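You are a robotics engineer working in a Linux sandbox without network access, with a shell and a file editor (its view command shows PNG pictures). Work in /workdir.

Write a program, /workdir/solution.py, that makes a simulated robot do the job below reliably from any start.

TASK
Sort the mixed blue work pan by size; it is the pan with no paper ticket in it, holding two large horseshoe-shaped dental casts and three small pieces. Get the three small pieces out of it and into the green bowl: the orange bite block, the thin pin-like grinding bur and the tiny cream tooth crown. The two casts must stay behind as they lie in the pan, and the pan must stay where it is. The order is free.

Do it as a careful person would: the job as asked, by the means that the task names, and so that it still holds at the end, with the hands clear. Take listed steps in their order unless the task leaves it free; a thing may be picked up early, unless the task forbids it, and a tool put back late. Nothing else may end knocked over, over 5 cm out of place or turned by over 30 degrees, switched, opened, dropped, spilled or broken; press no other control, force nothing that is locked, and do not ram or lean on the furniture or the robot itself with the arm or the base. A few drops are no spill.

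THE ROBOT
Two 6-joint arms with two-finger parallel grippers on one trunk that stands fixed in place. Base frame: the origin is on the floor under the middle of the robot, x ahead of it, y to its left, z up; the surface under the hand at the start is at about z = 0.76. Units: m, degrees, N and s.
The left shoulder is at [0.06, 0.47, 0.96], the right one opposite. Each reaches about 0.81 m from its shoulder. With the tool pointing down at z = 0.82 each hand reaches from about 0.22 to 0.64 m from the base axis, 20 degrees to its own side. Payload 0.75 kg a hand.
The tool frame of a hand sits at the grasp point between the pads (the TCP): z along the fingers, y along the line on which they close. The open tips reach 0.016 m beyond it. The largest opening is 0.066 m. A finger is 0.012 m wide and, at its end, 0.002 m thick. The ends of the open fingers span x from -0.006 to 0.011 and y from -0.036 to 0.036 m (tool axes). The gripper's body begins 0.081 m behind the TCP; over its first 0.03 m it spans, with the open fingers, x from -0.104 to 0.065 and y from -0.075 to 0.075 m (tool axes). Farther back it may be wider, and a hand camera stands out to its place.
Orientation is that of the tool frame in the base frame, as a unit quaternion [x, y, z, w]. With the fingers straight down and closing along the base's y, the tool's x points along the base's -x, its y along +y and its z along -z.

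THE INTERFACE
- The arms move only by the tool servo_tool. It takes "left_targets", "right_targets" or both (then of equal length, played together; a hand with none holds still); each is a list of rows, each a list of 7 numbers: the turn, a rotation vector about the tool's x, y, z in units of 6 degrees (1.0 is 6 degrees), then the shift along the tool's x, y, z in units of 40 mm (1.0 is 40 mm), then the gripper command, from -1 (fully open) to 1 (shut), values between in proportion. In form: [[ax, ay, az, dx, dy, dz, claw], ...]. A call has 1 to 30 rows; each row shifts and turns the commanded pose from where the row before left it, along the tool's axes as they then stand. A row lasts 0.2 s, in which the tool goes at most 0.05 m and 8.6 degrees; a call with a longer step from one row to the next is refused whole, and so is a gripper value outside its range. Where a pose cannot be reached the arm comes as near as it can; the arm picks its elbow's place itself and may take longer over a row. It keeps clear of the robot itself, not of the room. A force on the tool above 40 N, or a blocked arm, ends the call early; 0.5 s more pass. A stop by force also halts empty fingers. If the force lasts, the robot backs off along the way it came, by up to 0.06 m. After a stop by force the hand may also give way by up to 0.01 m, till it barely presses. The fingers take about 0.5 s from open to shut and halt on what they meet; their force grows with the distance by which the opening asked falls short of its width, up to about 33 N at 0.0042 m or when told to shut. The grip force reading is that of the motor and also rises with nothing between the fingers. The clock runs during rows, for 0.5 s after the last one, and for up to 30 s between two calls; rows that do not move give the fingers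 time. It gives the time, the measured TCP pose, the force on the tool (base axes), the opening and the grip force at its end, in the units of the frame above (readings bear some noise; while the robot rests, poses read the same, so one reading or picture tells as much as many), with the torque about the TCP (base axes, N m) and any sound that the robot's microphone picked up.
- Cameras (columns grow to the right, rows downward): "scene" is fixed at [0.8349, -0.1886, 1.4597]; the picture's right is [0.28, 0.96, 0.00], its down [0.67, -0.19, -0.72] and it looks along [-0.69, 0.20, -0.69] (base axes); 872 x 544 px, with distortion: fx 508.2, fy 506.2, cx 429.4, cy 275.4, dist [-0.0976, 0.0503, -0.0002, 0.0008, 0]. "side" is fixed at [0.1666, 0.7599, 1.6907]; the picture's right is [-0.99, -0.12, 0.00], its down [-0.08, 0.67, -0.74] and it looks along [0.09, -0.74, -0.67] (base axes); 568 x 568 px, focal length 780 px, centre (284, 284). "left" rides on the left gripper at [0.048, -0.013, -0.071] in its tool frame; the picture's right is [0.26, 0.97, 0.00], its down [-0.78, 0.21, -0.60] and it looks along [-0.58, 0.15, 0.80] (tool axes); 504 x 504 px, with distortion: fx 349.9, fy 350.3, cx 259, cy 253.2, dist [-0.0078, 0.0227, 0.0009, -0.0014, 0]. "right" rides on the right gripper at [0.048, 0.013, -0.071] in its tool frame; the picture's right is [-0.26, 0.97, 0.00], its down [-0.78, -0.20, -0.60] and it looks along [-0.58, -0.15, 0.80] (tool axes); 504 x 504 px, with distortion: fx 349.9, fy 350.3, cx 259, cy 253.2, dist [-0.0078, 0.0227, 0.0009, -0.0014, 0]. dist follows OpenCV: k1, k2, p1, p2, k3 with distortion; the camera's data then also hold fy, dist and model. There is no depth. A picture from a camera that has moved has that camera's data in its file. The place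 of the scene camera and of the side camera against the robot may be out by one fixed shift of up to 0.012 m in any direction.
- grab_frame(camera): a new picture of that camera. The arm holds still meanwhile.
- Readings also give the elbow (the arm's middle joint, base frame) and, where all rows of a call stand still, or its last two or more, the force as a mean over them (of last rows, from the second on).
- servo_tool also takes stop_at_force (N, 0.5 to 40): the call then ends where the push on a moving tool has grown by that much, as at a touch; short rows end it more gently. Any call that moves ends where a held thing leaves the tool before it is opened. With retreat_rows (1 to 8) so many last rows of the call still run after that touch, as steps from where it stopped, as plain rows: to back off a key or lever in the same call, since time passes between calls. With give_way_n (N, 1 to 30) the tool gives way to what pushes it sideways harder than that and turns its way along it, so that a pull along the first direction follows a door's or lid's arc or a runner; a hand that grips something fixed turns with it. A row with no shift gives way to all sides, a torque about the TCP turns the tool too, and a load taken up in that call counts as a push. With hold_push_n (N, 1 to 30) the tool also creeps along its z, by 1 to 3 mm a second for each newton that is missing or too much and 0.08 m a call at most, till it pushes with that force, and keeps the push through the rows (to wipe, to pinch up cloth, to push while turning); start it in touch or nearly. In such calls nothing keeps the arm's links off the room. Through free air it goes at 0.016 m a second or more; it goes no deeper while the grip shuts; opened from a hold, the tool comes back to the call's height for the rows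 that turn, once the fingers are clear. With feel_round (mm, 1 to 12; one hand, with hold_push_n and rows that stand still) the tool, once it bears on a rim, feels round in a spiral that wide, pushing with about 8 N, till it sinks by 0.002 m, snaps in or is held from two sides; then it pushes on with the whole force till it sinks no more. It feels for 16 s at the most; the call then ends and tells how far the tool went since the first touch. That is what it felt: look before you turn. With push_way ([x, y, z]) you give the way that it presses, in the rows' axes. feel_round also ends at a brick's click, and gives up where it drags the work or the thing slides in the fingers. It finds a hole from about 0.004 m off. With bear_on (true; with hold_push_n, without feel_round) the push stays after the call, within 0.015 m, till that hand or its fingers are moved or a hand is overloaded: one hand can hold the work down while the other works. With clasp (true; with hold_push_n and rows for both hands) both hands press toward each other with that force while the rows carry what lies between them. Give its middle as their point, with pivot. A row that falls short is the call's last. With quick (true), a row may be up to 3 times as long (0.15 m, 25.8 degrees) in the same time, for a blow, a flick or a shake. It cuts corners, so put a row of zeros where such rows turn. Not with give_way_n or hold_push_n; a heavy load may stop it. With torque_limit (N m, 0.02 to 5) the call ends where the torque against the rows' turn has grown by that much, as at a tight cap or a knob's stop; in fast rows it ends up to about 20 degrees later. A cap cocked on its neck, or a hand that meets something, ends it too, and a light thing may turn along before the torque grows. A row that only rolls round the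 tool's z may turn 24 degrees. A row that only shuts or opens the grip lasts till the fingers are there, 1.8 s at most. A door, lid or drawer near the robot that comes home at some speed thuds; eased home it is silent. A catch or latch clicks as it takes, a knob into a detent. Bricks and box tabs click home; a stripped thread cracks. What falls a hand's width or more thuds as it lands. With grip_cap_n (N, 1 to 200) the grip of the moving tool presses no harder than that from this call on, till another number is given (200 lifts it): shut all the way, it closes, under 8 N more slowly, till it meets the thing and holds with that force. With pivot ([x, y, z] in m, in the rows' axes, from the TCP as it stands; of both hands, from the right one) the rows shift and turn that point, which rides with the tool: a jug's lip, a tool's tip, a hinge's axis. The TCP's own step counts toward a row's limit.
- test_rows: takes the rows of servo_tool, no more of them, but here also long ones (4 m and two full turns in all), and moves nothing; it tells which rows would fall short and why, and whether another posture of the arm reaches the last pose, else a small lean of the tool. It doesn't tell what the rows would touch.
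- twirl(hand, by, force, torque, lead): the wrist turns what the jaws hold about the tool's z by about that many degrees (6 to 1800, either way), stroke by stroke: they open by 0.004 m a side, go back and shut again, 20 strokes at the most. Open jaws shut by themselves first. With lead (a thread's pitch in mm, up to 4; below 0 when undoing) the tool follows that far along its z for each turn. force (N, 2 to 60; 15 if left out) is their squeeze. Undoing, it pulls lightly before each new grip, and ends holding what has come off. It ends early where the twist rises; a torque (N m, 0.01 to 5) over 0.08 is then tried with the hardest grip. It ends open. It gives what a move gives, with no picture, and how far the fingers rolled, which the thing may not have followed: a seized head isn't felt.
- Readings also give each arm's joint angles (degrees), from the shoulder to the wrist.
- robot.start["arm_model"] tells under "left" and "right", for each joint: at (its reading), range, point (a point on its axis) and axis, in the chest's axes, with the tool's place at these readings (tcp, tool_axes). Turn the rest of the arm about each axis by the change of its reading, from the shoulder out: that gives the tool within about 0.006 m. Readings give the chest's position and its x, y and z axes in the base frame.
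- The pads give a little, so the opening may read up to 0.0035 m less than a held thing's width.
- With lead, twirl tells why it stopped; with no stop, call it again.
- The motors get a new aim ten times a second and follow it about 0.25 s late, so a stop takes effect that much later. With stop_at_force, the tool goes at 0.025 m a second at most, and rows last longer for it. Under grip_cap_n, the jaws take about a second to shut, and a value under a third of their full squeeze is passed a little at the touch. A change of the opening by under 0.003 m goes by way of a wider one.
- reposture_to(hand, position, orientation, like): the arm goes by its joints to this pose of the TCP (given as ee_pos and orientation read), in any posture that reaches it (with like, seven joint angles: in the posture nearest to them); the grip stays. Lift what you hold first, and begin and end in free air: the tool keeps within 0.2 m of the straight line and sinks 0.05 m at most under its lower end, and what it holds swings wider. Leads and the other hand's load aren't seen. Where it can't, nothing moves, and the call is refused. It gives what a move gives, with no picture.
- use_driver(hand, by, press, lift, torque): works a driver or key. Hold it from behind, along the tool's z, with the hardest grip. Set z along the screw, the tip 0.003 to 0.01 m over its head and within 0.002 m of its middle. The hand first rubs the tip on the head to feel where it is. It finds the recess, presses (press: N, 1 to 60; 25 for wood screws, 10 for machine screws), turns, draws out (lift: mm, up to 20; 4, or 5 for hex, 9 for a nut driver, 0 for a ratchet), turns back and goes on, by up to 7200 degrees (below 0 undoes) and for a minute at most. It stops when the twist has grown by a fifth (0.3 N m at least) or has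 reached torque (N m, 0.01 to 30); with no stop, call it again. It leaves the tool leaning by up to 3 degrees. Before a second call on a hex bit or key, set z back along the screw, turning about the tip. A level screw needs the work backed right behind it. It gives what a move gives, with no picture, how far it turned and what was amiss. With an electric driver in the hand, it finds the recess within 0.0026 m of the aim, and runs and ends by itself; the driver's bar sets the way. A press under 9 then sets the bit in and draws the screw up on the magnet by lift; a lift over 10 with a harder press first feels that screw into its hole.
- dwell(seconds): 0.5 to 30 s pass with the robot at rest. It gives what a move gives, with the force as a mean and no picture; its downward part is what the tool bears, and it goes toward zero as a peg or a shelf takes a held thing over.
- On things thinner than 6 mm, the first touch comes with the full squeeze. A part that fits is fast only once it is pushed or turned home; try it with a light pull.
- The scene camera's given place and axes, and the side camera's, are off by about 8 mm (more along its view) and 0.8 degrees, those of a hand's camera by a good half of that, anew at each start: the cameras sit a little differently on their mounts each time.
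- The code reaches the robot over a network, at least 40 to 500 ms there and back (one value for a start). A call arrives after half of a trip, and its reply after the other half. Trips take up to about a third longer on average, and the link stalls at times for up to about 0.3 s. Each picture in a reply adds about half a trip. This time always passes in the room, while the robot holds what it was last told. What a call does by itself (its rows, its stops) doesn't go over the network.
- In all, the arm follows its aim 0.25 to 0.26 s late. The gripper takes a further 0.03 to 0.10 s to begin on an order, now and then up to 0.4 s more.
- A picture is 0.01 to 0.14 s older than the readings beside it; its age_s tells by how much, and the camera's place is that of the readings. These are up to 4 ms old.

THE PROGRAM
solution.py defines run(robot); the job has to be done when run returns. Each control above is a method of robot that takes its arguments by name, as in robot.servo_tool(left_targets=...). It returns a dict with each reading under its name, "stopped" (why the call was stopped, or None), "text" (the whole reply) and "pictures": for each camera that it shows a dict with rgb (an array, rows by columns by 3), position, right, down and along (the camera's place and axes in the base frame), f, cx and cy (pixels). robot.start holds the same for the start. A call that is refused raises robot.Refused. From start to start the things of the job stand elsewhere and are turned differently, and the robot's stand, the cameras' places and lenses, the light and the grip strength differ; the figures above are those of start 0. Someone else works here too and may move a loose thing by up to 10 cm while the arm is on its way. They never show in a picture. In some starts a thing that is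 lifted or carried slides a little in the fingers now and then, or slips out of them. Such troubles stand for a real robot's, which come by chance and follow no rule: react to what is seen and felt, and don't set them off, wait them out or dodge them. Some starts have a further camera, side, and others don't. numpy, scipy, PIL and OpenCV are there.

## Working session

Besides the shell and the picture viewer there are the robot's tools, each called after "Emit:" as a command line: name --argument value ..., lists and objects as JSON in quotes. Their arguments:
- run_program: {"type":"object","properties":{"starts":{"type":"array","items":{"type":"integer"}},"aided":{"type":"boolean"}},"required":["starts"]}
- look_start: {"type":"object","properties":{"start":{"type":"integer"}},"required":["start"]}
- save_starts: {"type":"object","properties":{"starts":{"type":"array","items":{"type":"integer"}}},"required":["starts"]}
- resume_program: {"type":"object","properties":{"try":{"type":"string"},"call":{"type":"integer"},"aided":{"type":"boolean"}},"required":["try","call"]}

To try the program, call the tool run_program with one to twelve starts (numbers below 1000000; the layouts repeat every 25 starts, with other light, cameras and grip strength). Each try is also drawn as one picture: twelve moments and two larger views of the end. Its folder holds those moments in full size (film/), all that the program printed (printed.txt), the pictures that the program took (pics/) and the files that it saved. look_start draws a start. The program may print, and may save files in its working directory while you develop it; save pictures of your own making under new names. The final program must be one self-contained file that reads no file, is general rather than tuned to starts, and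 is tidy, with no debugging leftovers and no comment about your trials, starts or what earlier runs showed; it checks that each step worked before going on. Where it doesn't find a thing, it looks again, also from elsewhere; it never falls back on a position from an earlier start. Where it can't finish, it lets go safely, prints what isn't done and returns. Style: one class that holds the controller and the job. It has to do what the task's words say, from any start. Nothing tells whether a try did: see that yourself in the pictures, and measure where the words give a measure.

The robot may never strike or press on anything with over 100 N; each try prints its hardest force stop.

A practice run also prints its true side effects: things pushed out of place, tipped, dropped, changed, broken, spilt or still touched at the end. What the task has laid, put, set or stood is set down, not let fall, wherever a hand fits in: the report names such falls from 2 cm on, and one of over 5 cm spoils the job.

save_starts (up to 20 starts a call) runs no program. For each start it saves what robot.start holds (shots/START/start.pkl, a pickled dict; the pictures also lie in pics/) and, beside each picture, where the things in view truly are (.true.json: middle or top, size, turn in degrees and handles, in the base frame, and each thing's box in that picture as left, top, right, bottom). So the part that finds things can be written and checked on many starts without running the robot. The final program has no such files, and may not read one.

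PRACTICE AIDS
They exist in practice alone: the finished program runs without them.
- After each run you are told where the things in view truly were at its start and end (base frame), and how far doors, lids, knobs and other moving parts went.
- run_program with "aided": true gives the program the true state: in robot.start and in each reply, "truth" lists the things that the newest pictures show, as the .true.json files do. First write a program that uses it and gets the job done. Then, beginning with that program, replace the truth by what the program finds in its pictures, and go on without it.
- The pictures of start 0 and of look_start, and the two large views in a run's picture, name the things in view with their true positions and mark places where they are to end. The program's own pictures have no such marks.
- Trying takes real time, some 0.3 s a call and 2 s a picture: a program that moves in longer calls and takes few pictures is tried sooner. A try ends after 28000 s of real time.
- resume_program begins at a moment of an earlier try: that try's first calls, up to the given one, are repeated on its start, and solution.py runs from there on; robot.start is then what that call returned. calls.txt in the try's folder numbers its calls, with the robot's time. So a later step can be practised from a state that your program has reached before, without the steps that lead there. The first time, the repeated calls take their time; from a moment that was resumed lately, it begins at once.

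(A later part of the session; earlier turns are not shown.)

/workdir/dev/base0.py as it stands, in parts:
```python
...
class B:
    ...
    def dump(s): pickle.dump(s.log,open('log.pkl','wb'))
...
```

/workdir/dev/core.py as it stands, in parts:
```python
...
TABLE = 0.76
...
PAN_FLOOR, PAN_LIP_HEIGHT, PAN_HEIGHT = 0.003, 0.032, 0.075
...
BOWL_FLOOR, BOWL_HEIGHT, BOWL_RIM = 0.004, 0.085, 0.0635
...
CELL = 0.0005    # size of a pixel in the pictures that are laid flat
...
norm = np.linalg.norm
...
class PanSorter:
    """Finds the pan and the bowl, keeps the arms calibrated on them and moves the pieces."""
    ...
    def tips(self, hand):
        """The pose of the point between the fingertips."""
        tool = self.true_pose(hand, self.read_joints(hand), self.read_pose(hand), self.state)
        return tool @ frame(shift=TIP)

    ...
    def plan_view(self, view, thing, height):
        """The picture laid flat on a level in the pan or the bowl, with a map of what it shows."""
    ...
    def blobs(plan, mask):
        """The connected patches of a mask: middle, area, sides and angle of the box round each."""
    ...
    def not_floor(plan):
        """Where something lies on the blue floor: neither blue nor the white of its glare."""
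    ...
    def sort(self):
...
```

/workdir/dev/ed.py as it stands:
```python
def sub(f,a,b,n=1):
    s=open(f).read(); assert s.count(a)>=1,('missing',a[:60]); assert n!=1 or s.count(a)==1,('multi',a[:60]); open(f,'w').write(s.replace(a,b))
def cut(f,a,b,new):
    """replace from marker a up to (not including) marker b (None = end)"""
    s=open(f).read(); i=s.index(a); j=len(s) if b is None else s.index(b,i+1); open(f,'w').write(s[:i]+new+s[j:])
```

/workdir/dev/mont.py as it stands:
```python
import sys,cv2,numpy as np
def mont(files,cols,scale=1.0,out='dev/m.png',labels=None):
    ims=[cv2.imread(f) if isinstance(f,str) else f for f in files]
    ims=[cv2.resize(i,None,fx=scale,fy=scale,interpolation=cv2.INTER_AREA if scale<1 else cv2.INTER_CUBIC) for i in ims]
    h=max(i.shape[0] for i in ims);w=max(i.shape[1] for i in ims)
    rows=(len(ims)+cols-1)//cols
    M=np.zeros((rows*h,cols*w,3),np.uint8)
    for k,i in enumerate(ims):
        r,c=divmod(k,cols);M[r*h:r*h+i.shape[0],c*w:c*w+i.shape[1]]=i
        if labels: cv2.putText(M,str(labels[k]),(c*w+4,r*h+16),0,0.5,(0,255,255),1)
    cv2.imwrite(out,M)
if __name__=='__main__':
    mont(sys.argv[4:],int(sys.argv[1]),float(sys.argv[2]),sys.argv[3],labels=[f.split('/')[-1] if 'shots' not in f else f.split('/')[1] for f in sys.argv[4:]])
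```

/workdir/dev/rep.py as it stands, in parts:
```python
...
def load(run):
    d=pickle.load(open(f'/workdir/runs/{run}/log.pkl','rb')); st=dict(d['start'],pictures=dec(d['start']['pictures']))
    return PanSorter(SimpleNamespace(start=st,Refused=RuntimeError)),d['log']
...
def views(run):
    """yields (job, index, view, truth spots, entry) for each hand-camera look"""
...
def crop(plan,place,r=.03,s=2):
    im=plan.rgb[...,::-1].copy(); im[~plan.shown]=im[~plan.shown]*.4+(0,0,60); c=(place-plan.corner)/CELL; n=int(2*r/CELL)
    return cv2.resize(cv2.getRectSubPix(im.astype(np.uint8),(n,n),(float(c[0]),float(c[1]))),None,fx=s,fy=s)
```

View /workdir/dev/m1.png

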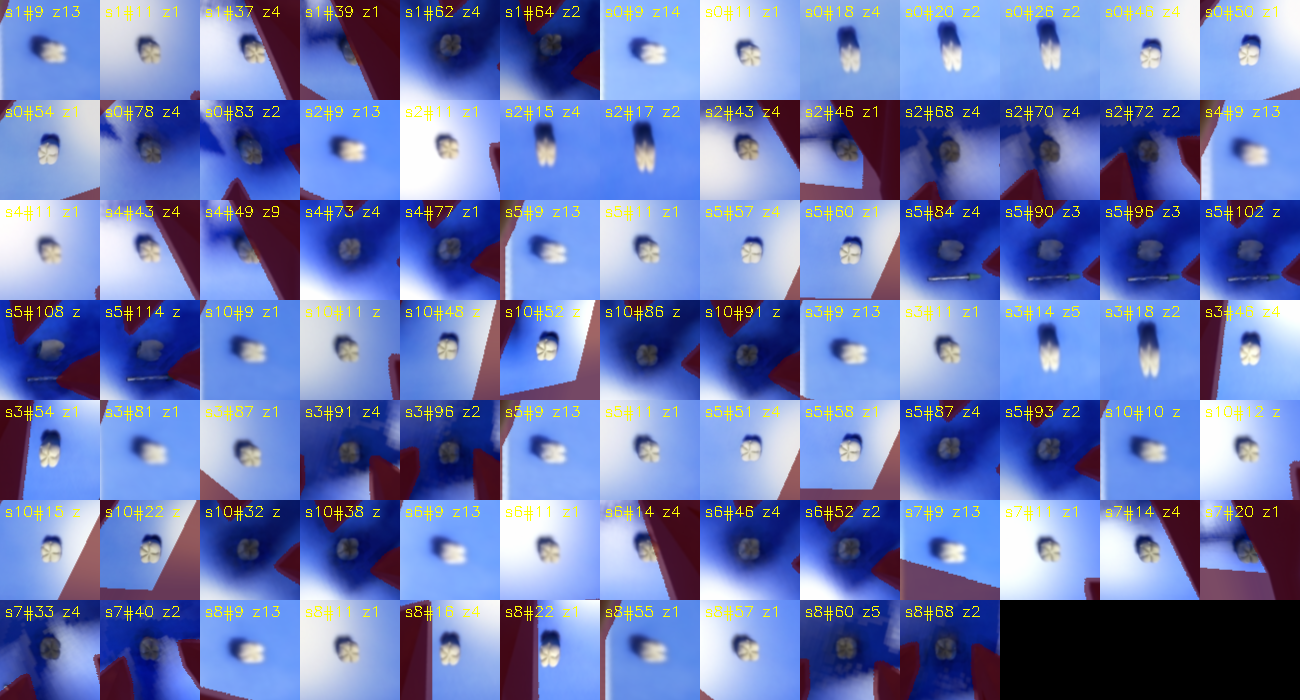

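View /workdir/dev/m2.png

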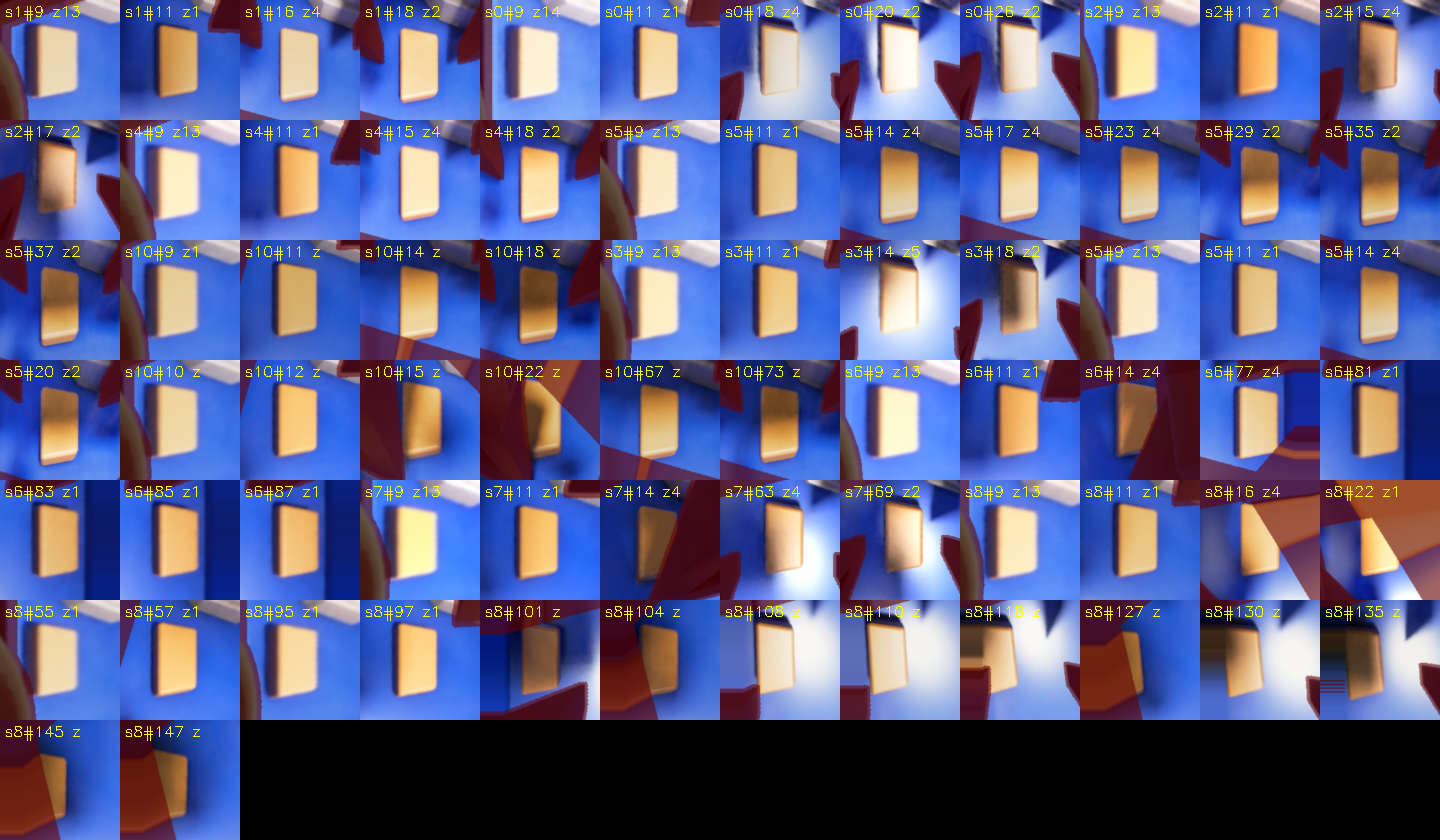

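View /workdir/dev/m3.png

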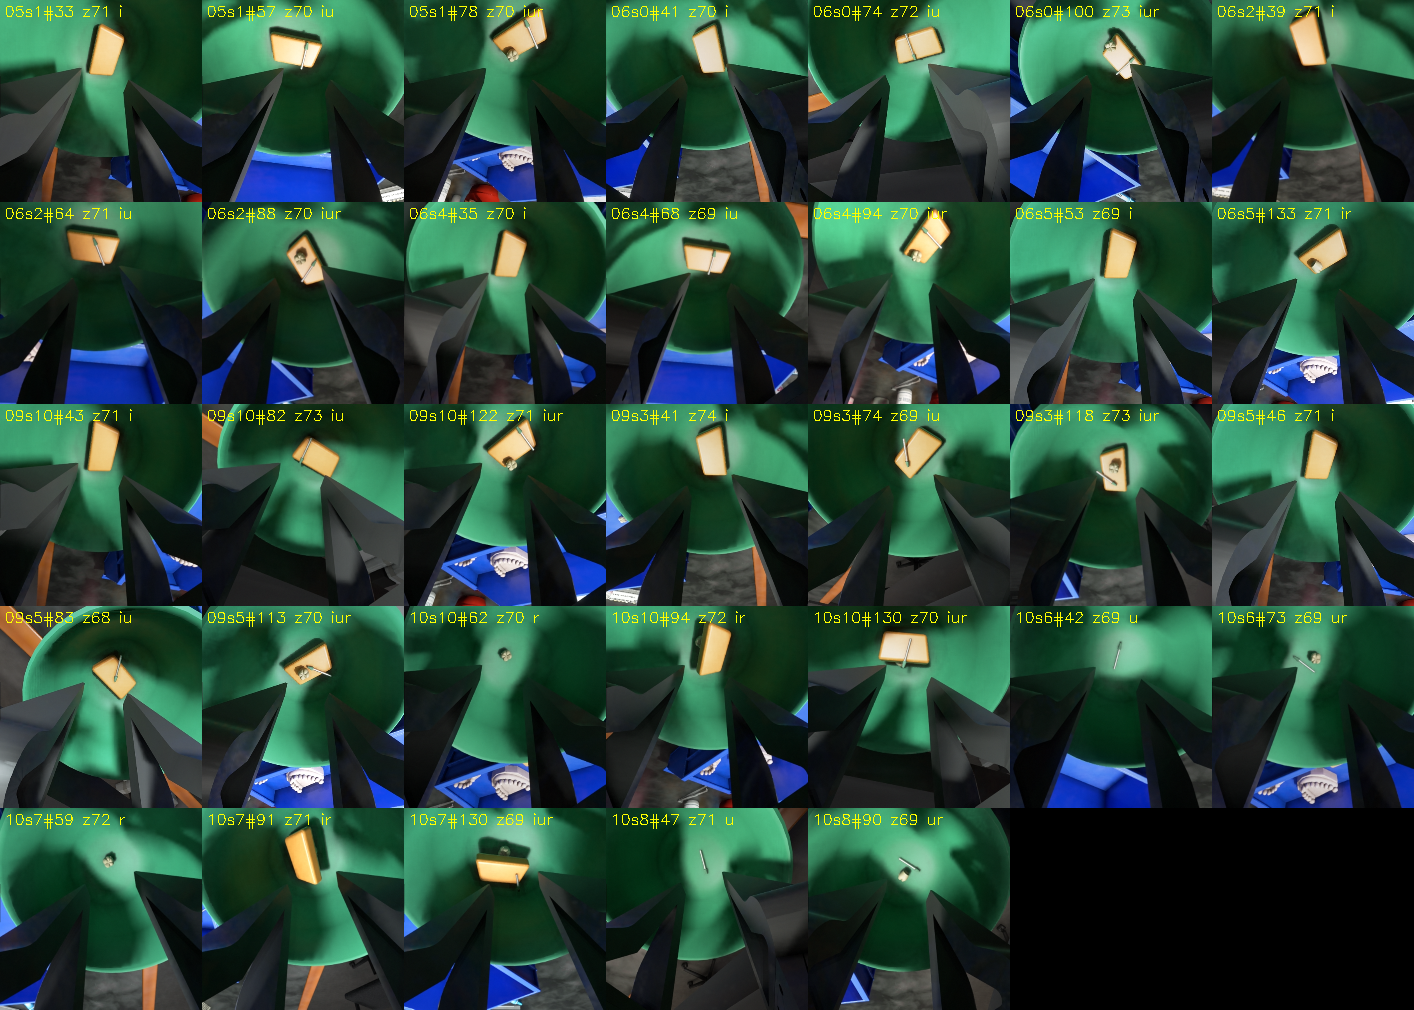

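```bash
cd /workdir; export OMP_NUM_THREADS=1; cat > dev/mkset.py <<'E'
# caches plan views (with truth) of all logged runs for detector work
import sys; sys.path.insert(0,'dev')
from rep import *
import glob,os
os.makedirs('dev/set',exist_ok=True)
runs=[os.path.basename(r) for r in sorted(glob.glob('runs/*')) if os.path.exists(r+'/log.pkl') and os.path.basename(r)[:3]>='005']
Z={'bur':.0015,'crown':.005,'bite block':.011}
for run in runs:
    f=f'dev/set/{run}.pkl'
    if os.path.exists(f) and len(sys.argv)<2: continue
    out=[]
    for j,i,v,S,e in views(run):
        if e['holds'][v.camera]: continue
        thing='bowl' if 'check_bowl' in e['stack'] else 'pan'
        plans={n:j.plan_view(v,thing,(PAN_FLOOR if thing=='pan' else BOWL_FLOOR)+z) for n,z in Z.items()}
        for p in plans.values(): p.rgb=p.rgb.round().astype(np.uint8)
        out.append(dict(lab=f"{run[1:3]}s{run[9:]}#{i}",z=j.tips(v.camera)[2,3]-TABLE,thing=thing,plans=plans,S={n:s for (t,n),s in S.items() if t==thing},stack=e['stack']))
    pickle.dump(out,open(f,'wb'))
E
python dev/mkset.py; du -sh dev/set
cat > dev/d2.py <<'E'
import sys; sys.path.insert(0,'dev')
from rep import *
import glob,time
def template(name):
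    if name=='bur':
        T=[((s,0),[(s,.003),(s,-.003)]) for s in np.linspace(-.012,.012,13)]
        T+=[((.0115*s,0),[(.016*s,0)]) for s in (-1,1)]*2+[((.009*s,0),[(.02*s,0)]) for s in (-1,1)]
        return T,np.arange(0,180,5)
    if name=='crown':
        return [(.0028*u,[.0085*u,.0115*u]) for u in (np.array([np.cos(a),np.sin(a)]) for a in np.radians(np.arange(0,360,22.5)))],[0]
    T=[((x,.0105*s),[(x,.0165*s)]) for x in np.linspace(-.018,.018,7) for s in (-1,1)]
    T+=[((.019*s,y),[(.027*s,y)]) for y in np.linspace(-.009,.009,4) for s in (-1,1)]
    return T,np.arange(0,180,5)
K=dict(k=.7,c0=12,hid=.25,g=200,gm=.72)
def scores(plan,name,thing):
    rgb=plan.rgb.astype(np.float32); own=rgb[...,2 if thing=='pan' else 1]; other=(rgb.sum(2)-own)/2
    pale=K['k']*other-own; grey=K['g']*(other+5)/(own+5)
    P=64; pad=lambda a: np.pad(np.where(plan.shown,a,np.nan),P,constant_values=np.nan)
    pale,grey=pad(pale),pad(grey); fl=np.minimum(grey,K['g']*K['gm'])
    H,W=plan.shown.shape; T,angles=template(name); out=[]
    for a in np.radians(angles):
        R=np.array([[np.cos(a),-np.sin(a)],[np.sin(a),np.cos(a)]])/CELL
        def at(im,p):
            x,y=(R@p).round().astype(int)+P; return im[y:y+H:2,x:x+W:2]
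        tot=0
        for inner,outers in T:
            c=np.fmin.reduce([np.minimum(at(pale,inner)-at(pale,o),at(grey,inner)-at(fl,o)) for o in outers])
            c=c/(abs(c)+K['c0']); tot=tot+np.where(np.isnan(c),K['hid'],np.maximum(c,-.3))
        out.append(tot/len(T))
    return np.array(out),np.radians(angles)
def peaks(plan,name,thing,n=3):
    V,A=scores(plan,name,thing); M=V.max(0); y,x=np.indices(M.shape); xy=np.dstack([x,y])*2*CELL+plan.corner; out=[]
    for _ in range(n):
        i=np.unravel_index(M.argmax(),M.shape); d=norm(xy-xy[i],axis=2); near=d<.008
        w=(V[:,near]-M[i]+.1).clip(0)**2
        out.append(SimpleNamespace(merit=M[i],place=w.sum(0)@xy[near]/w.sum(),angle=np.angle(w.sum(1)@np.exp(2j*A))/2)); M=np.where(d<(.03 if name=='bite block' else .018),-1,M)
    return out
if __name__=='__main__':
  name=sys.argv[1]; thing=sys.argv[2]; res=[]; t0=time.time()
  for f in sorted(glob.glob('dev/set/*.pkl')):
    for d in pickle.load(open(f,'rb')):
        if d['thing']!=thing: continue
        plan=d['plans'][name]; s=d['S'].get(name); ps=peaks(plan,name,thing)
        vis=s is not None and plan.shown[tuple(((s.place-plan.corner)/CELL).astype(int)[::-1].clip(0,np.array(plan.shown.shape)-1))]
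        t=[p for p in ps if s is not None and norm(p.place-s.place)<(.02 if name=='bite block' else .012)]; o=[p for p in ps if not any(p is q for q in t)]
        res.append((d,vis,t[0] if t else None,o[0],s))
  print('n',len(res),'time',(time.time()-t0)/len(res))
  T=sorted([(t.merit if t else 0,d['lab'],int(d['z']*1e3)) for d,v,t,o,s in res if v]); print('true low',[(round(float(a),2),b,c) for a,b,c in T[:10]],'median',T[len(T)//2][0])
  F=sorted([(o.merit,d['lab'],int(d['z']*1e3),(o.place*1e3).round()) for d,v,t,o,s in res],key=lambda r:-r[0]); print('false high',[(round(float(a),2),b,c,*map(int,p)) for a,b,c,p in F[:12]])
  E=[(norm(t.place-s.place)*1e3,d['lab'],int(d['z']*1e3),((t.place-s.place)*1e3).round(1),round(float(np.degrees((t.angle-s.angle-(np.pi/2 if name=='bite block' else 0)*0+np.pi/2)%np.pi-np.pi/2))),round(float(t.merit),2)) for d,v,t,o,s in res if t and t.merit>.45]
  E.sort(key=lambda r:-r[0]); print('err median',E[len(E)//2][0],[(e[1],e[2],*map(float,e[3]),e[4],e[5]) for e in E[:8]])
  if name!='crown': print('angle',np.percentile([abs(e[4]) for e in E],[50,90,100]))
  from mont import mont
  D={d['lab']:(d,t,o,s) for d,v,t,o,s in res}; ims=[];labs=[]
  for r in T[:8]: d,t,o,s=D[r[1]]; d['plans'][name].rgb=d['plans'][name].rgb.astype(np.float32); ims.append(crop(d['plans'][name],s.place,.035,1)); labs.append('T%.2f'%r[0])
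  for r in F[:16]: d,t,o,s=D[r[1]]; d['plans'][name].rgb=d['plans'][name].rgb.astype(np.float32); ims.append(crop(d['plans'][name],o.place,.035,1)); labs.append('F%.2f'%r[0])
  mont(ims,8,1,f'dev/m_{name[:2]}.png',labs)
E
(python dev/d2.py bur pan > /tmp/a 2>&1 &  python dev/d2.py crown pan; python dev/d2.py 'bite block' pan; wait; cat /tmp/a); python dev/mont.py 1 1 dev/m1.png dev/m_bu.png dev/m_cr.png dev/m_bi.png
```

```text
314M	dev/set
n 136 time 0.071810583857929
true low [(0.51, '05s1#39', 9), (0.57, '06s4#49', 9), (0.58, '10s7#20', 13), (0.63, '10s6#14', 41), (0.68, '06s2#46', 10), (0.73, '05s1#37', 45), (0.76, '10s8#22', 14), (0.78, '06s5#84', 39), (0.78, '06s5#96', 39), (0.78, '06s5#90', 38)] median 0.83954453
false high [(0.8, '06s0#26', 20, -8, 22), (0.79, '06s4#18', 23, -6, -24), (0.77, '10s8#22', 14, -9, 18), (0.77, '06s0#20', 25, -8, 23), (0.77, '06s4#9', 134, -7, -18), (0.76, '06s0#18', 41, -8, -19), (0.76, '10s6#9', 132, -8, -19), (0.75, '10s7#63', 47, -6, -20), (0.75, '10s7#69', 26, -6, -20), (0.75, '09s5#9', 131, -8, -20), (0.75, '06s5#9', 131, -8, -19), (0.75, '05s1#9', 134, -8, -20)]
err median 1.7399381598166825 [('09s3#18', 25, -0.1, 5.6, -90, 0.86), ('06s0#18', 41, 0.4, 4.9, -90, 0.84), ('06s2#17', 22, -2.3, 4.0, -90, 0.88), ('06s0#46', 40, -0.2, 4.2, -90, 0.82), ('05s1#64', 20, 1.8, -3.8, -90, 0.79), ('06s0#20', 25, 1.1, 3.9, -90, 0.85), ('09s3#14', 49, -0.0, 3.9, -90, 0.87), ('06s0#83', 23, 2.3, 2.9, -90, 0.84)]
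n 136 time 1.02664815678316
true low [(0.56, '10s10#22', 13), (0.56, '10s8#127', 106), (0.59, '10s8#145', 103), (0.59, '10s8#22', 14), (0.64, '10s6#14', 41), (0.64, '10s8#118', 26), (0.64, '10s8#147', 103), (0.65, '10s7#14', 44), (0.68, '10s8#135', 28), (0.68, '10s8#130', 45)] median 0.8980024
false high [(0.67, '06s4#49', 9, -43, 81), (0.62, '06s5#29', 27, 62, -118), (0.6, '06s4#77', 19, -23, 129), (0.6, '06s5#23', 43, 24, -89), (0.59, '09s5#20', 25, 25, -95), (0.59, '10s8#101', 50, 38, -45), (0.59, '10s10#73', 27, 23, -90), (0.59, '09s5#14', 47, 37, -97), (0.58, '06s5#37', 24, 62, -118), (0.58, '06s5#17', 48, 39, -97), (0.58, '06s5#35', 25, 61, -117), (0.58, '10s8#22', 14, 21, 57)]
err median 3.067250076182552 [('10s8#118', 26, -16.2, -1.0, -5, 0.64), ('10s8#130', 45, -12.5, 0.4, -4, 0.68), ('10s8#127', 106, -12.1, 3.2, -4, 0.56), ('10s8#135', 28, -12.1, 2.3, -5, 0.68), ('10s8#145', 103, -9.2, 5.0, -3, 0.59), ('10s8#147', 103, -8.5, 3.4, -4, 0.64), ('10s8#110', 48, -7.3, -2.5, 0, 0.85), ('10s6#20', 13, -2.1, 5.7, 6, 0.45)]
angle [ 1.  3. 11.]
n 136 time 1.3469631040797514
true low [(0.0, '06s0#18', 41), (0.0, '06s0#20', 25), (0.0, '06s0#26', 20), (0.0, '06s5#156', 106), (0.0, '09s10#52', 13), (0.0, '09s3#14', 49), (0.0, '10s10#108', 13), (0.0, '10s6#9', 132), (0.0, '10s8#22', 14), (0.34, '10s7#103', 16)] median 0.65705496
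false high [(0.84, '06s0#26', 20, 3, -19), (0.84, '10s8#108', 48, -53, -21), (0.83, '06s0#20', 25, 4, -19), (0.83, '10s7#69', 26, 16, -4), (0.83, '06s0#18', 41, 3, -18), (0.82, '06s5#17', 48, 1, 20), (0.81, '06s4#18', 23, 2, 20), (0.8, '06s5#23', 43, 1, 20), (0.8, '06s5#14', 47, 1, 20), (0.8, '10s8#110', 48, -58, -21), (0.79, '10s10#15', 46, 15, -49), (0.79, '10s7#11', 109, 57, -35)]
err median 1.073684653932039 [('10s7#40', 22, 6.9, -1.7, 46, 0.54), ('10s7#69', 26, 3.0, -3.4, 2, 0.83), ('10s10#22', 13, 0.3, -4.1, 20, 0.57), ('10s7#63', 47, 2.9, -1.8, 2, 0.84), ('06s5#60', 11, -2.0, -2.3, 14, 0.56), ('06s0#46', 40, 0.3, 2.7, 0, 0.76), ('06s2#15', 46, -1.0, -2.2, 0, 0.78), ('06s2#46', 10, -2.1, -1.1, 0, 0.53)]
angle [ 0.  3. 46.]
```

View /workdir/dev/m1.png

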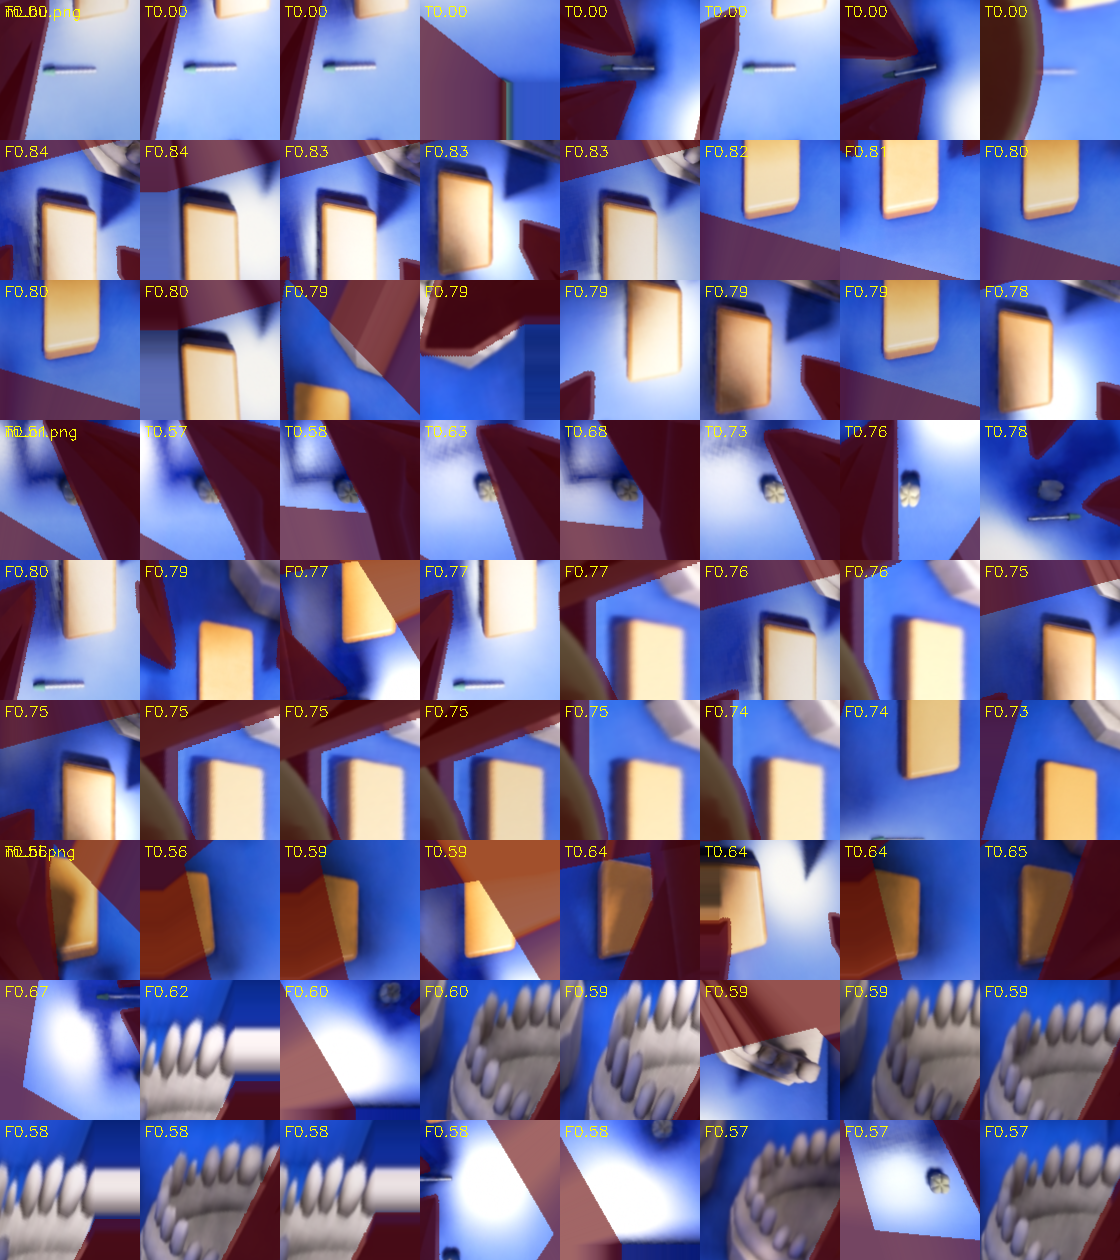

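```bash
cd /workdir; export OMP_NUM_THREADS=1; python - <<'E'
import sys; sys.path.insert(0,'dev')
from ed import *
sub('dev/mkset.py',"Z={'bur':.0015,'crown':.005,'bite block':.011}","Z={'bur':.0015,'crown':.008,'bite block':.011,'foot':.002}")
cut('dev/d2.py','def scores(','    H,W=plan.shown',"""def scores(plan,name,thing,foot):
    F=[]
    for p in ([plan] if name=='bur' else [plan,foot]):
        rgb=p.rgb.astype(np.float32); own=rgb[...,2 if thing=='pan' else 1]; other=(rgb.sum(2)-own)/2
        F.append(np.where(p.shown,[K['k']*other-own,K['g']*(other+5)/(own+5)],np.nan))
    pale,grey=np.min(F,0)
    big=np.zeros(plan.shown.shape,bool)
    if name!='bite block' and thing=='pan':
        p=SimpleNamespace(**vars(plan)); p.rgb=p.rgb.astype(np.float32)
        for b in PanSorter.blobs(p,PanSorter.not_floor(p)):
            if b.area>3e-4 and b.short>.012: big|=b.inside
    P=64; pad=lambda a: np.pad(a,P,constant_values=np.nan)
    pale,grey=pad(pale),pad(grey); fl=np.where(np.pad(big,P),999,np.minimum(grey,K['g']*K['gm']))
""")
sub('dev/d2.py','def peaks(plan,name,thing,n=3)','def peaks(plan,name,thing,foot,n=3)')
sub('dev/d2.py','scores(plan,name,thing);','scores(plan,name,thing,foot);')
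sub('dev/d2.py','ps=peaks(plan,name,thing)',"ps=peaks(plan,name,thing,d['plans']['foot'])")
sub('dev/d2.py',"        if d['thing']!=thing: continue","        if d['thing']!=thing or (d['lab'].startswith('10s8') and int(d['lab'][5:])>105): continue")
E
python dev/mkset.py all
(python dev/d2.py bur pan > /tmp/a 2>&1 &  python dev/d2.py crown pan; python dev/d2.py 'bite block' pan; wait; cat /tmp/a); python dev/mont.py 1 1 dev/m1.png dev/m_bu.png dev/m_cr.png dev/m_bi.png
```

```text
n 128 time 0.23829344473779202
true low [(0.43, '05s1#39', 9), (0.51, '10s7#20', 13), (0.51, '06s4#49', 9), (0.54, '06s2#46', 10), (0.58, '10s6#14', 41), (0.58, '06s0#26', 20), (0.63, '06s0#18', 41), (0.64, '06s0#20', 25), (0.65, '10s8#22', 14), (0.66, '05s1#37', 45)] median 0.80446017
false high [(0.65, '10s8#9', 133, -17, -93), (0.59, '10s7#11', 109, 47, -30), (0.58, '10s10#97', 104, 45, -31), (0.55, '10s8#95', 132, -19, -92), (0.55, '06s5#17', 48, -9, -22), (0.54, '06s4#18', 23, -8, -21), (0.54, '06s0#83', 23, -23, 76), (0.54, '06s4#43', 44, -21, 53), (0.54, '09s5#14', 47, -8, -21), (0.54, '06s5#14', 47, -8, -21), (0.54, '09s5#20', 25, -8, -22), (0.53, '06s5#23', 43, -8, -22)]
err median 1.5644535241593867 [('09s3#18', 25, -0.6, 5.4, -90, 0.67), ('06s0#18', 41, 0.1, 5.2, -90, 0.63), ('06s2#17', 22, -2.6, 3.5, -90, 0.72), ('06s0#20', 25, 0.8, 4.2, -90, 0.64), ('06s0#46', 40, 0.1, 4.1, -90, 0.79), ('09s3#14', 49, -0.3, 3.8, -90, 0.73), ('06s0#26', 20, 0.1, 3.7, -90, 0.58), ('06s4#9', 134, 2.6, 2.4, -90, 0.82)]
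n 128 time 0.8853848576545715
true low [(0.55, '10s10#22', 13), (0.59, '10s8#22', 14), (0.63, '10s7#14', 44), (0.63, '10s6#14', 41), (0.67, '10s8#104', 106), (0.7, '10s8#101', 50), (0.7, '10s8#16', 46), (0.79, '09s3#9', 137), (0.79, '06s5#9', 131), (0.79, '06s0#18', 41)] median 0.9054277
false high [(0.66, '06s4#49', 9, -43, 81), (0.62, '06s5#17', 48, 22, -86), (0.61, '06s5#23', 43, 22, -88), (0.6, '06s4#77', 19, -22, 130), (0.6, '09s5#14', 47, 21, -87), (0.6, '06s4#18', 23, 22, -86), (0.6, '06s4#15', 48, 22, -83), (0.59, '06s5#29', 27, 61, -118), (0.59, '06s2#11', 107, 37, -45), (0.59, '10s8#101', 50, 40, -44), (0.58, '10s8#22', 14, 21, 58), (0.58, '09s3#54', 12, 22, 60)]
err median 1.0550704722866822 [('10s7#20', 13, -1.2, 3.0, 4, 0.56), ('10s10#15', 46, 2.5, -1.6, 1, 0.81), ('10s7#63', 47, 2.7, -0.8, 1, 0.88), ('10s7#69', 26, 2.5, -1.1, 0, 0.87), ('10s7#14', 44, -0.4, 2.6, 3, 0.63), ('05s1#18', 23, -0.7, 2.4, 0, 0.93), ('10s10#22', 13, -1.9, -1.6, -10, 0.55), ('10s6#77', 47, -0.1, 2.4, -1, 0.8)]
angle [ 0.  2. 10.]
n 128 time 1.301607171073556
true low [(0.0, '06s5#156', 106), (0.0, '09s10#52', 13), (0.0, '10s10#108', 13), (0.0, '10s6#9', 132), (0.34, '10s7#103', 16), (0.4, '10s8#22', 14), (0.44, '06s5#108', 15), (0.47, '10s7#97', 44), (0.48, '06s4#49', 9), (0.49, '05s1#39', 9)] median 0.67780703
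false high [(0.79, '10s10#15', 46, 15, -49), (0.79, '10s7#11', 109, 57, -35), (0.77, '10s8#95', 132, -10, -99), (0.76, '06s0#11', 102, 58, -33), (0.72, '10s10#97', 104, 44, -32), (0.69, '09s3#87', 107, 2, -118), (0.67, '10s10#12', 106, 43, -32), (0.64, '10s6#9', 132, -26, 137), (0.63, '06s5#9', 131, -18, 134), (0.63, '06s0#9', 141, -22, 114), (0.63, '06s2#9', 135, -28, 104), (0.62, '09s5#9', 131, -20, 128)]
err median 1.0579710989730728 [('10s7#40', 22, 6.9, -1.7, 46, 0.54), ('10s7#69', 26, 3.0, -3.4, 2, 0.83), ('10s10#22', 13, 0.3, -4.1, 20, 0.57), ('10s7#63', 47, 2.9, -1.8, 2, 0.84), ('06s5#60', 11, -2.0, -2.3, 14, 0.56), ('06s0#46', 40, 0.3, 2.7, 0, 0.76), ('06s2#15', 46, -1.0, -2.2, 0, 0.78), ('06s2#46', 10, -2.1, -1.1, 0, 0.53)]
angle [ 0.  3. 46.]
```

View /workdir/dev/m1.png

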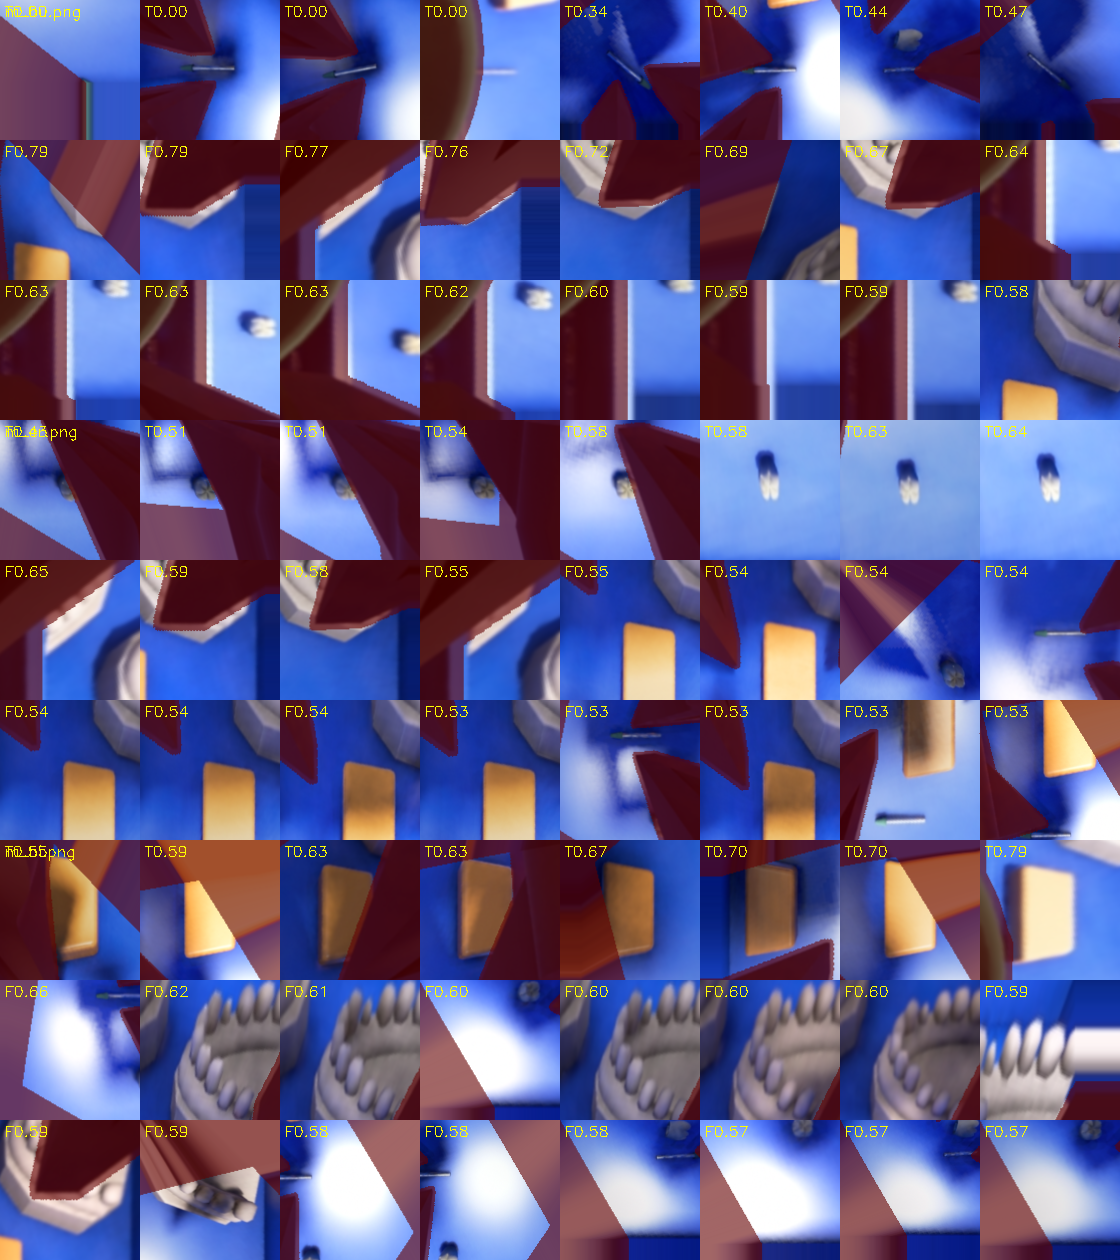

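```bash
cd /workdir; export OMP_NUM_THREADS=1; python - <<'E'
import sys; sys.path.insert(0,'dev')
from ed import *
sub('dev/d2.py',"c=np.fmin.reduce([np.minimum(at(pale,inner)-at(pale,o),at(grey,inner)-at(fl,o)) for o in outers])","c=np.minimum.reduce([np.minimum(np.maximum(at(pale,inner)-at(pale,o),at(grey,inner)-at(grey,o)),at(grey,inner)-at(fl,o)) for o in outers])")
sub('dev/d2.py',"[(.0028*u,[.0085*u,.0115*u]) for u","[(.0028*u,[r*u]) for r in (.008,.0115) for u")
sub('dev/d2.py',"np.maximum(c,-.3)","np.maximum(c,K['lo'])")
sub('dev/d2.py',"K=dict(k=.7,c0=12,hid=.25,g=200,gm=.72)","K=dict(k=.7,c0=12,hid=.25,g=200,gm=.72,lo=-.3); K.update(eval(f'dict({sys.argv[3]})') if len(sys.argv)>3 else {})")
E
(python dev/d2.py bur pan > /tmp/a 2>&1 &  python dev/d2.py crown pan; python dev/d2.py 'bite block' pan; wait; cat /tmp/a); python dev/mont.py 1 1 dev/m1.png dev/m_bu.png dev/m_cr.png dev/m_bi.png
```

```text
n 128 time 0.22652197442948818
true low [(0.45, '05s1#39', 9), (0.49, '10s7#20', 13), (0.55, '06s4#49', 9), (0.57, '10s6#14', 41), (0.57, '06s2#46', 10), (0.65, '05s1#37', 45), (0.68, '06s0#26', 20), (0.68, '10s8#22', 14), (0.72, '06s0#20', 25), (0.74, '06s0#18', 41)] median 0.8395593
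false high [(0.78, '09s3#96', 23, 29, 92), (0.76, '10s7#20', 13, -21, 82), (0.75, '10s7#97', 44, -22, 114), (0.75, '09s3#91', 45, 26, 92), (0.74, '10s8#60', 50, 26, 93), (0.74, '06s2#46', 10, -22, 84), (0.74, '10s7#103', 16, -17, 117), (0.72, '06s5#142', 13, -24, 131), (0.72, '10s7#9', 133, -10, -97), (0.68, '06s5#140', 45, -28, 125), (0.66, '10s6#20', 13, -20, 70), (0.66, '10s8#68', 24, 31, 93)]
err median 1.6438424884402691 [('09s3#18', 25, -0.5, 5.2, -90, 0.77), ('06s0#18', 41, 0.1, 4.8, -90, 0.74), ('06s2#17', 22, -2.5, 3.2, -90, 0.82), ('06s0#46', 40, 0.1, 4.0, -90, 0.82), ('06s0#20', 25, 0.7, 3.9, -90, 0.72), ('09s3#14', 49, -0.4, 3.6, -90, 0.8), ('06s4#9', 134, 2.6, 2.5, -90, 0.84), ('09s3#87', 107, 0.8, 3.4, -90, 0.85)]
n 128 time 0.8602239973843098
true low [(0.53, '10s8#22', 14), (0.61, '10s10#22', 13), (0.66, '10s6#14', 41), (0.67, '10s7#14', 44), (0.7, '10s8#104', 106), (0.72, '10s8#16', 46), (0.75, '10s8#101', 50), (0.8, '09s3#9', 137), (0.8, '06s5#9', 131), (0.81, '10s7#9', 133)] median 0.9355021
false high [(0.74, '10s6#77', 47, 23, -80), (0.73, '06s4#49', 9, -42, 80), (0.71, '06s5#17', 48, 21, -84), (0.7, '06s4#18', 23, 22, -85), (0.7, '05s1#16', 43, 21, -80), (0.7, '09s10#14', 47, 20, -82), (0.7, '05s1#18', 23, 45, -100), (0.69, '06s5#108', 15, -20, 139), (0.69, '06s4#15', 48, 22, -81), (0.69, '06s5#140', 45, -27, 135), (0.69, '10s10#67', 48, 20, -83), (0.69, '09s5#20', 25, 51, -110)]
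err median 1.0861315573395378 [('10s8#22', 14, 8.8, 6.7, 88, 0.53), ('10s10#22', 13, -5.3, -1.6, -25, 0.61), ('10s10#15', 46, 2.5, -1.8, 1, 0.83), ('10s7#69', 26, 2.9, -1.1, 1, 0.9), ('10s7#63', 47, 2.8, -0.7, 1, 0.9), ('10s7#20', 13, -0.7, 2.8, 4, 0.6), ('10s7#14', 44, 0.1, 2.4, 4, 0.67), ('10s6#77', 47, 0.6, 2.3, 0, 0.82)]
angle [ 0.   2.4 88. ]
n 128 time 1.2792235147207975
true low [(0.0, '06s5#156', 106), (0.51, '10s7#9', 133), (0.52, '10s8#16', 46), (0.55, '10s6#9', 132), (0.55, '10s10#22', 13), (0.56, '06s5#108', 15), (0.56, '06s0#9', 141), (0.57, '09s3#46', 43), (0.58, '10s8#9', 133), (0.59, '06s0#50', 11)] median 0.74683934
false high [(0.71, '10s7#9', 133, -7, -103), (0.67, '06s5#14', 47, 35, -31), (0.63, '09s5#14', 47, 13, -46), (0.63, '06s5#23', 43, 13, -46), (0.63, '10s7#103', 16, -15, 114), (0.62, '06s5#17', 48, 35, -31), (0.62, '10s10#67', 48, 36, -32), (0.61, '10s10#73', 27, 13, -45), (0.6, '09s5#20', 25, 13, -45), (0.59, '06s5#35', 25, 14, -44), (0.57, '10s7#94', 104, -16, -90), (0.57, '06s5#29', 27, 12, -46)]
err median 1.0471871707393456 [('10s7#69', 26, 2.8, -3.0, 3, 0.87), ('10s7#63', 47, 2.8, -1.4, 3, 0.86), ('10s8#16', 46, -2.9, 0.7, -3, 0.52), ('06s0#46', 40, 0.3, 2.8, 0, 0.77), ('06s2#17', 22, -1.9, -1.0, -1, 0.81), ('06s0#50', 11, -0.5, 2.0, 0, 0.59), ('06s2#15', 46, -1.2, -1.7, 0, 0.8), ('06s0#11', 102, -0.4, 2.0, 0, 0.71)]
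angle [1. 3. 5.]
```

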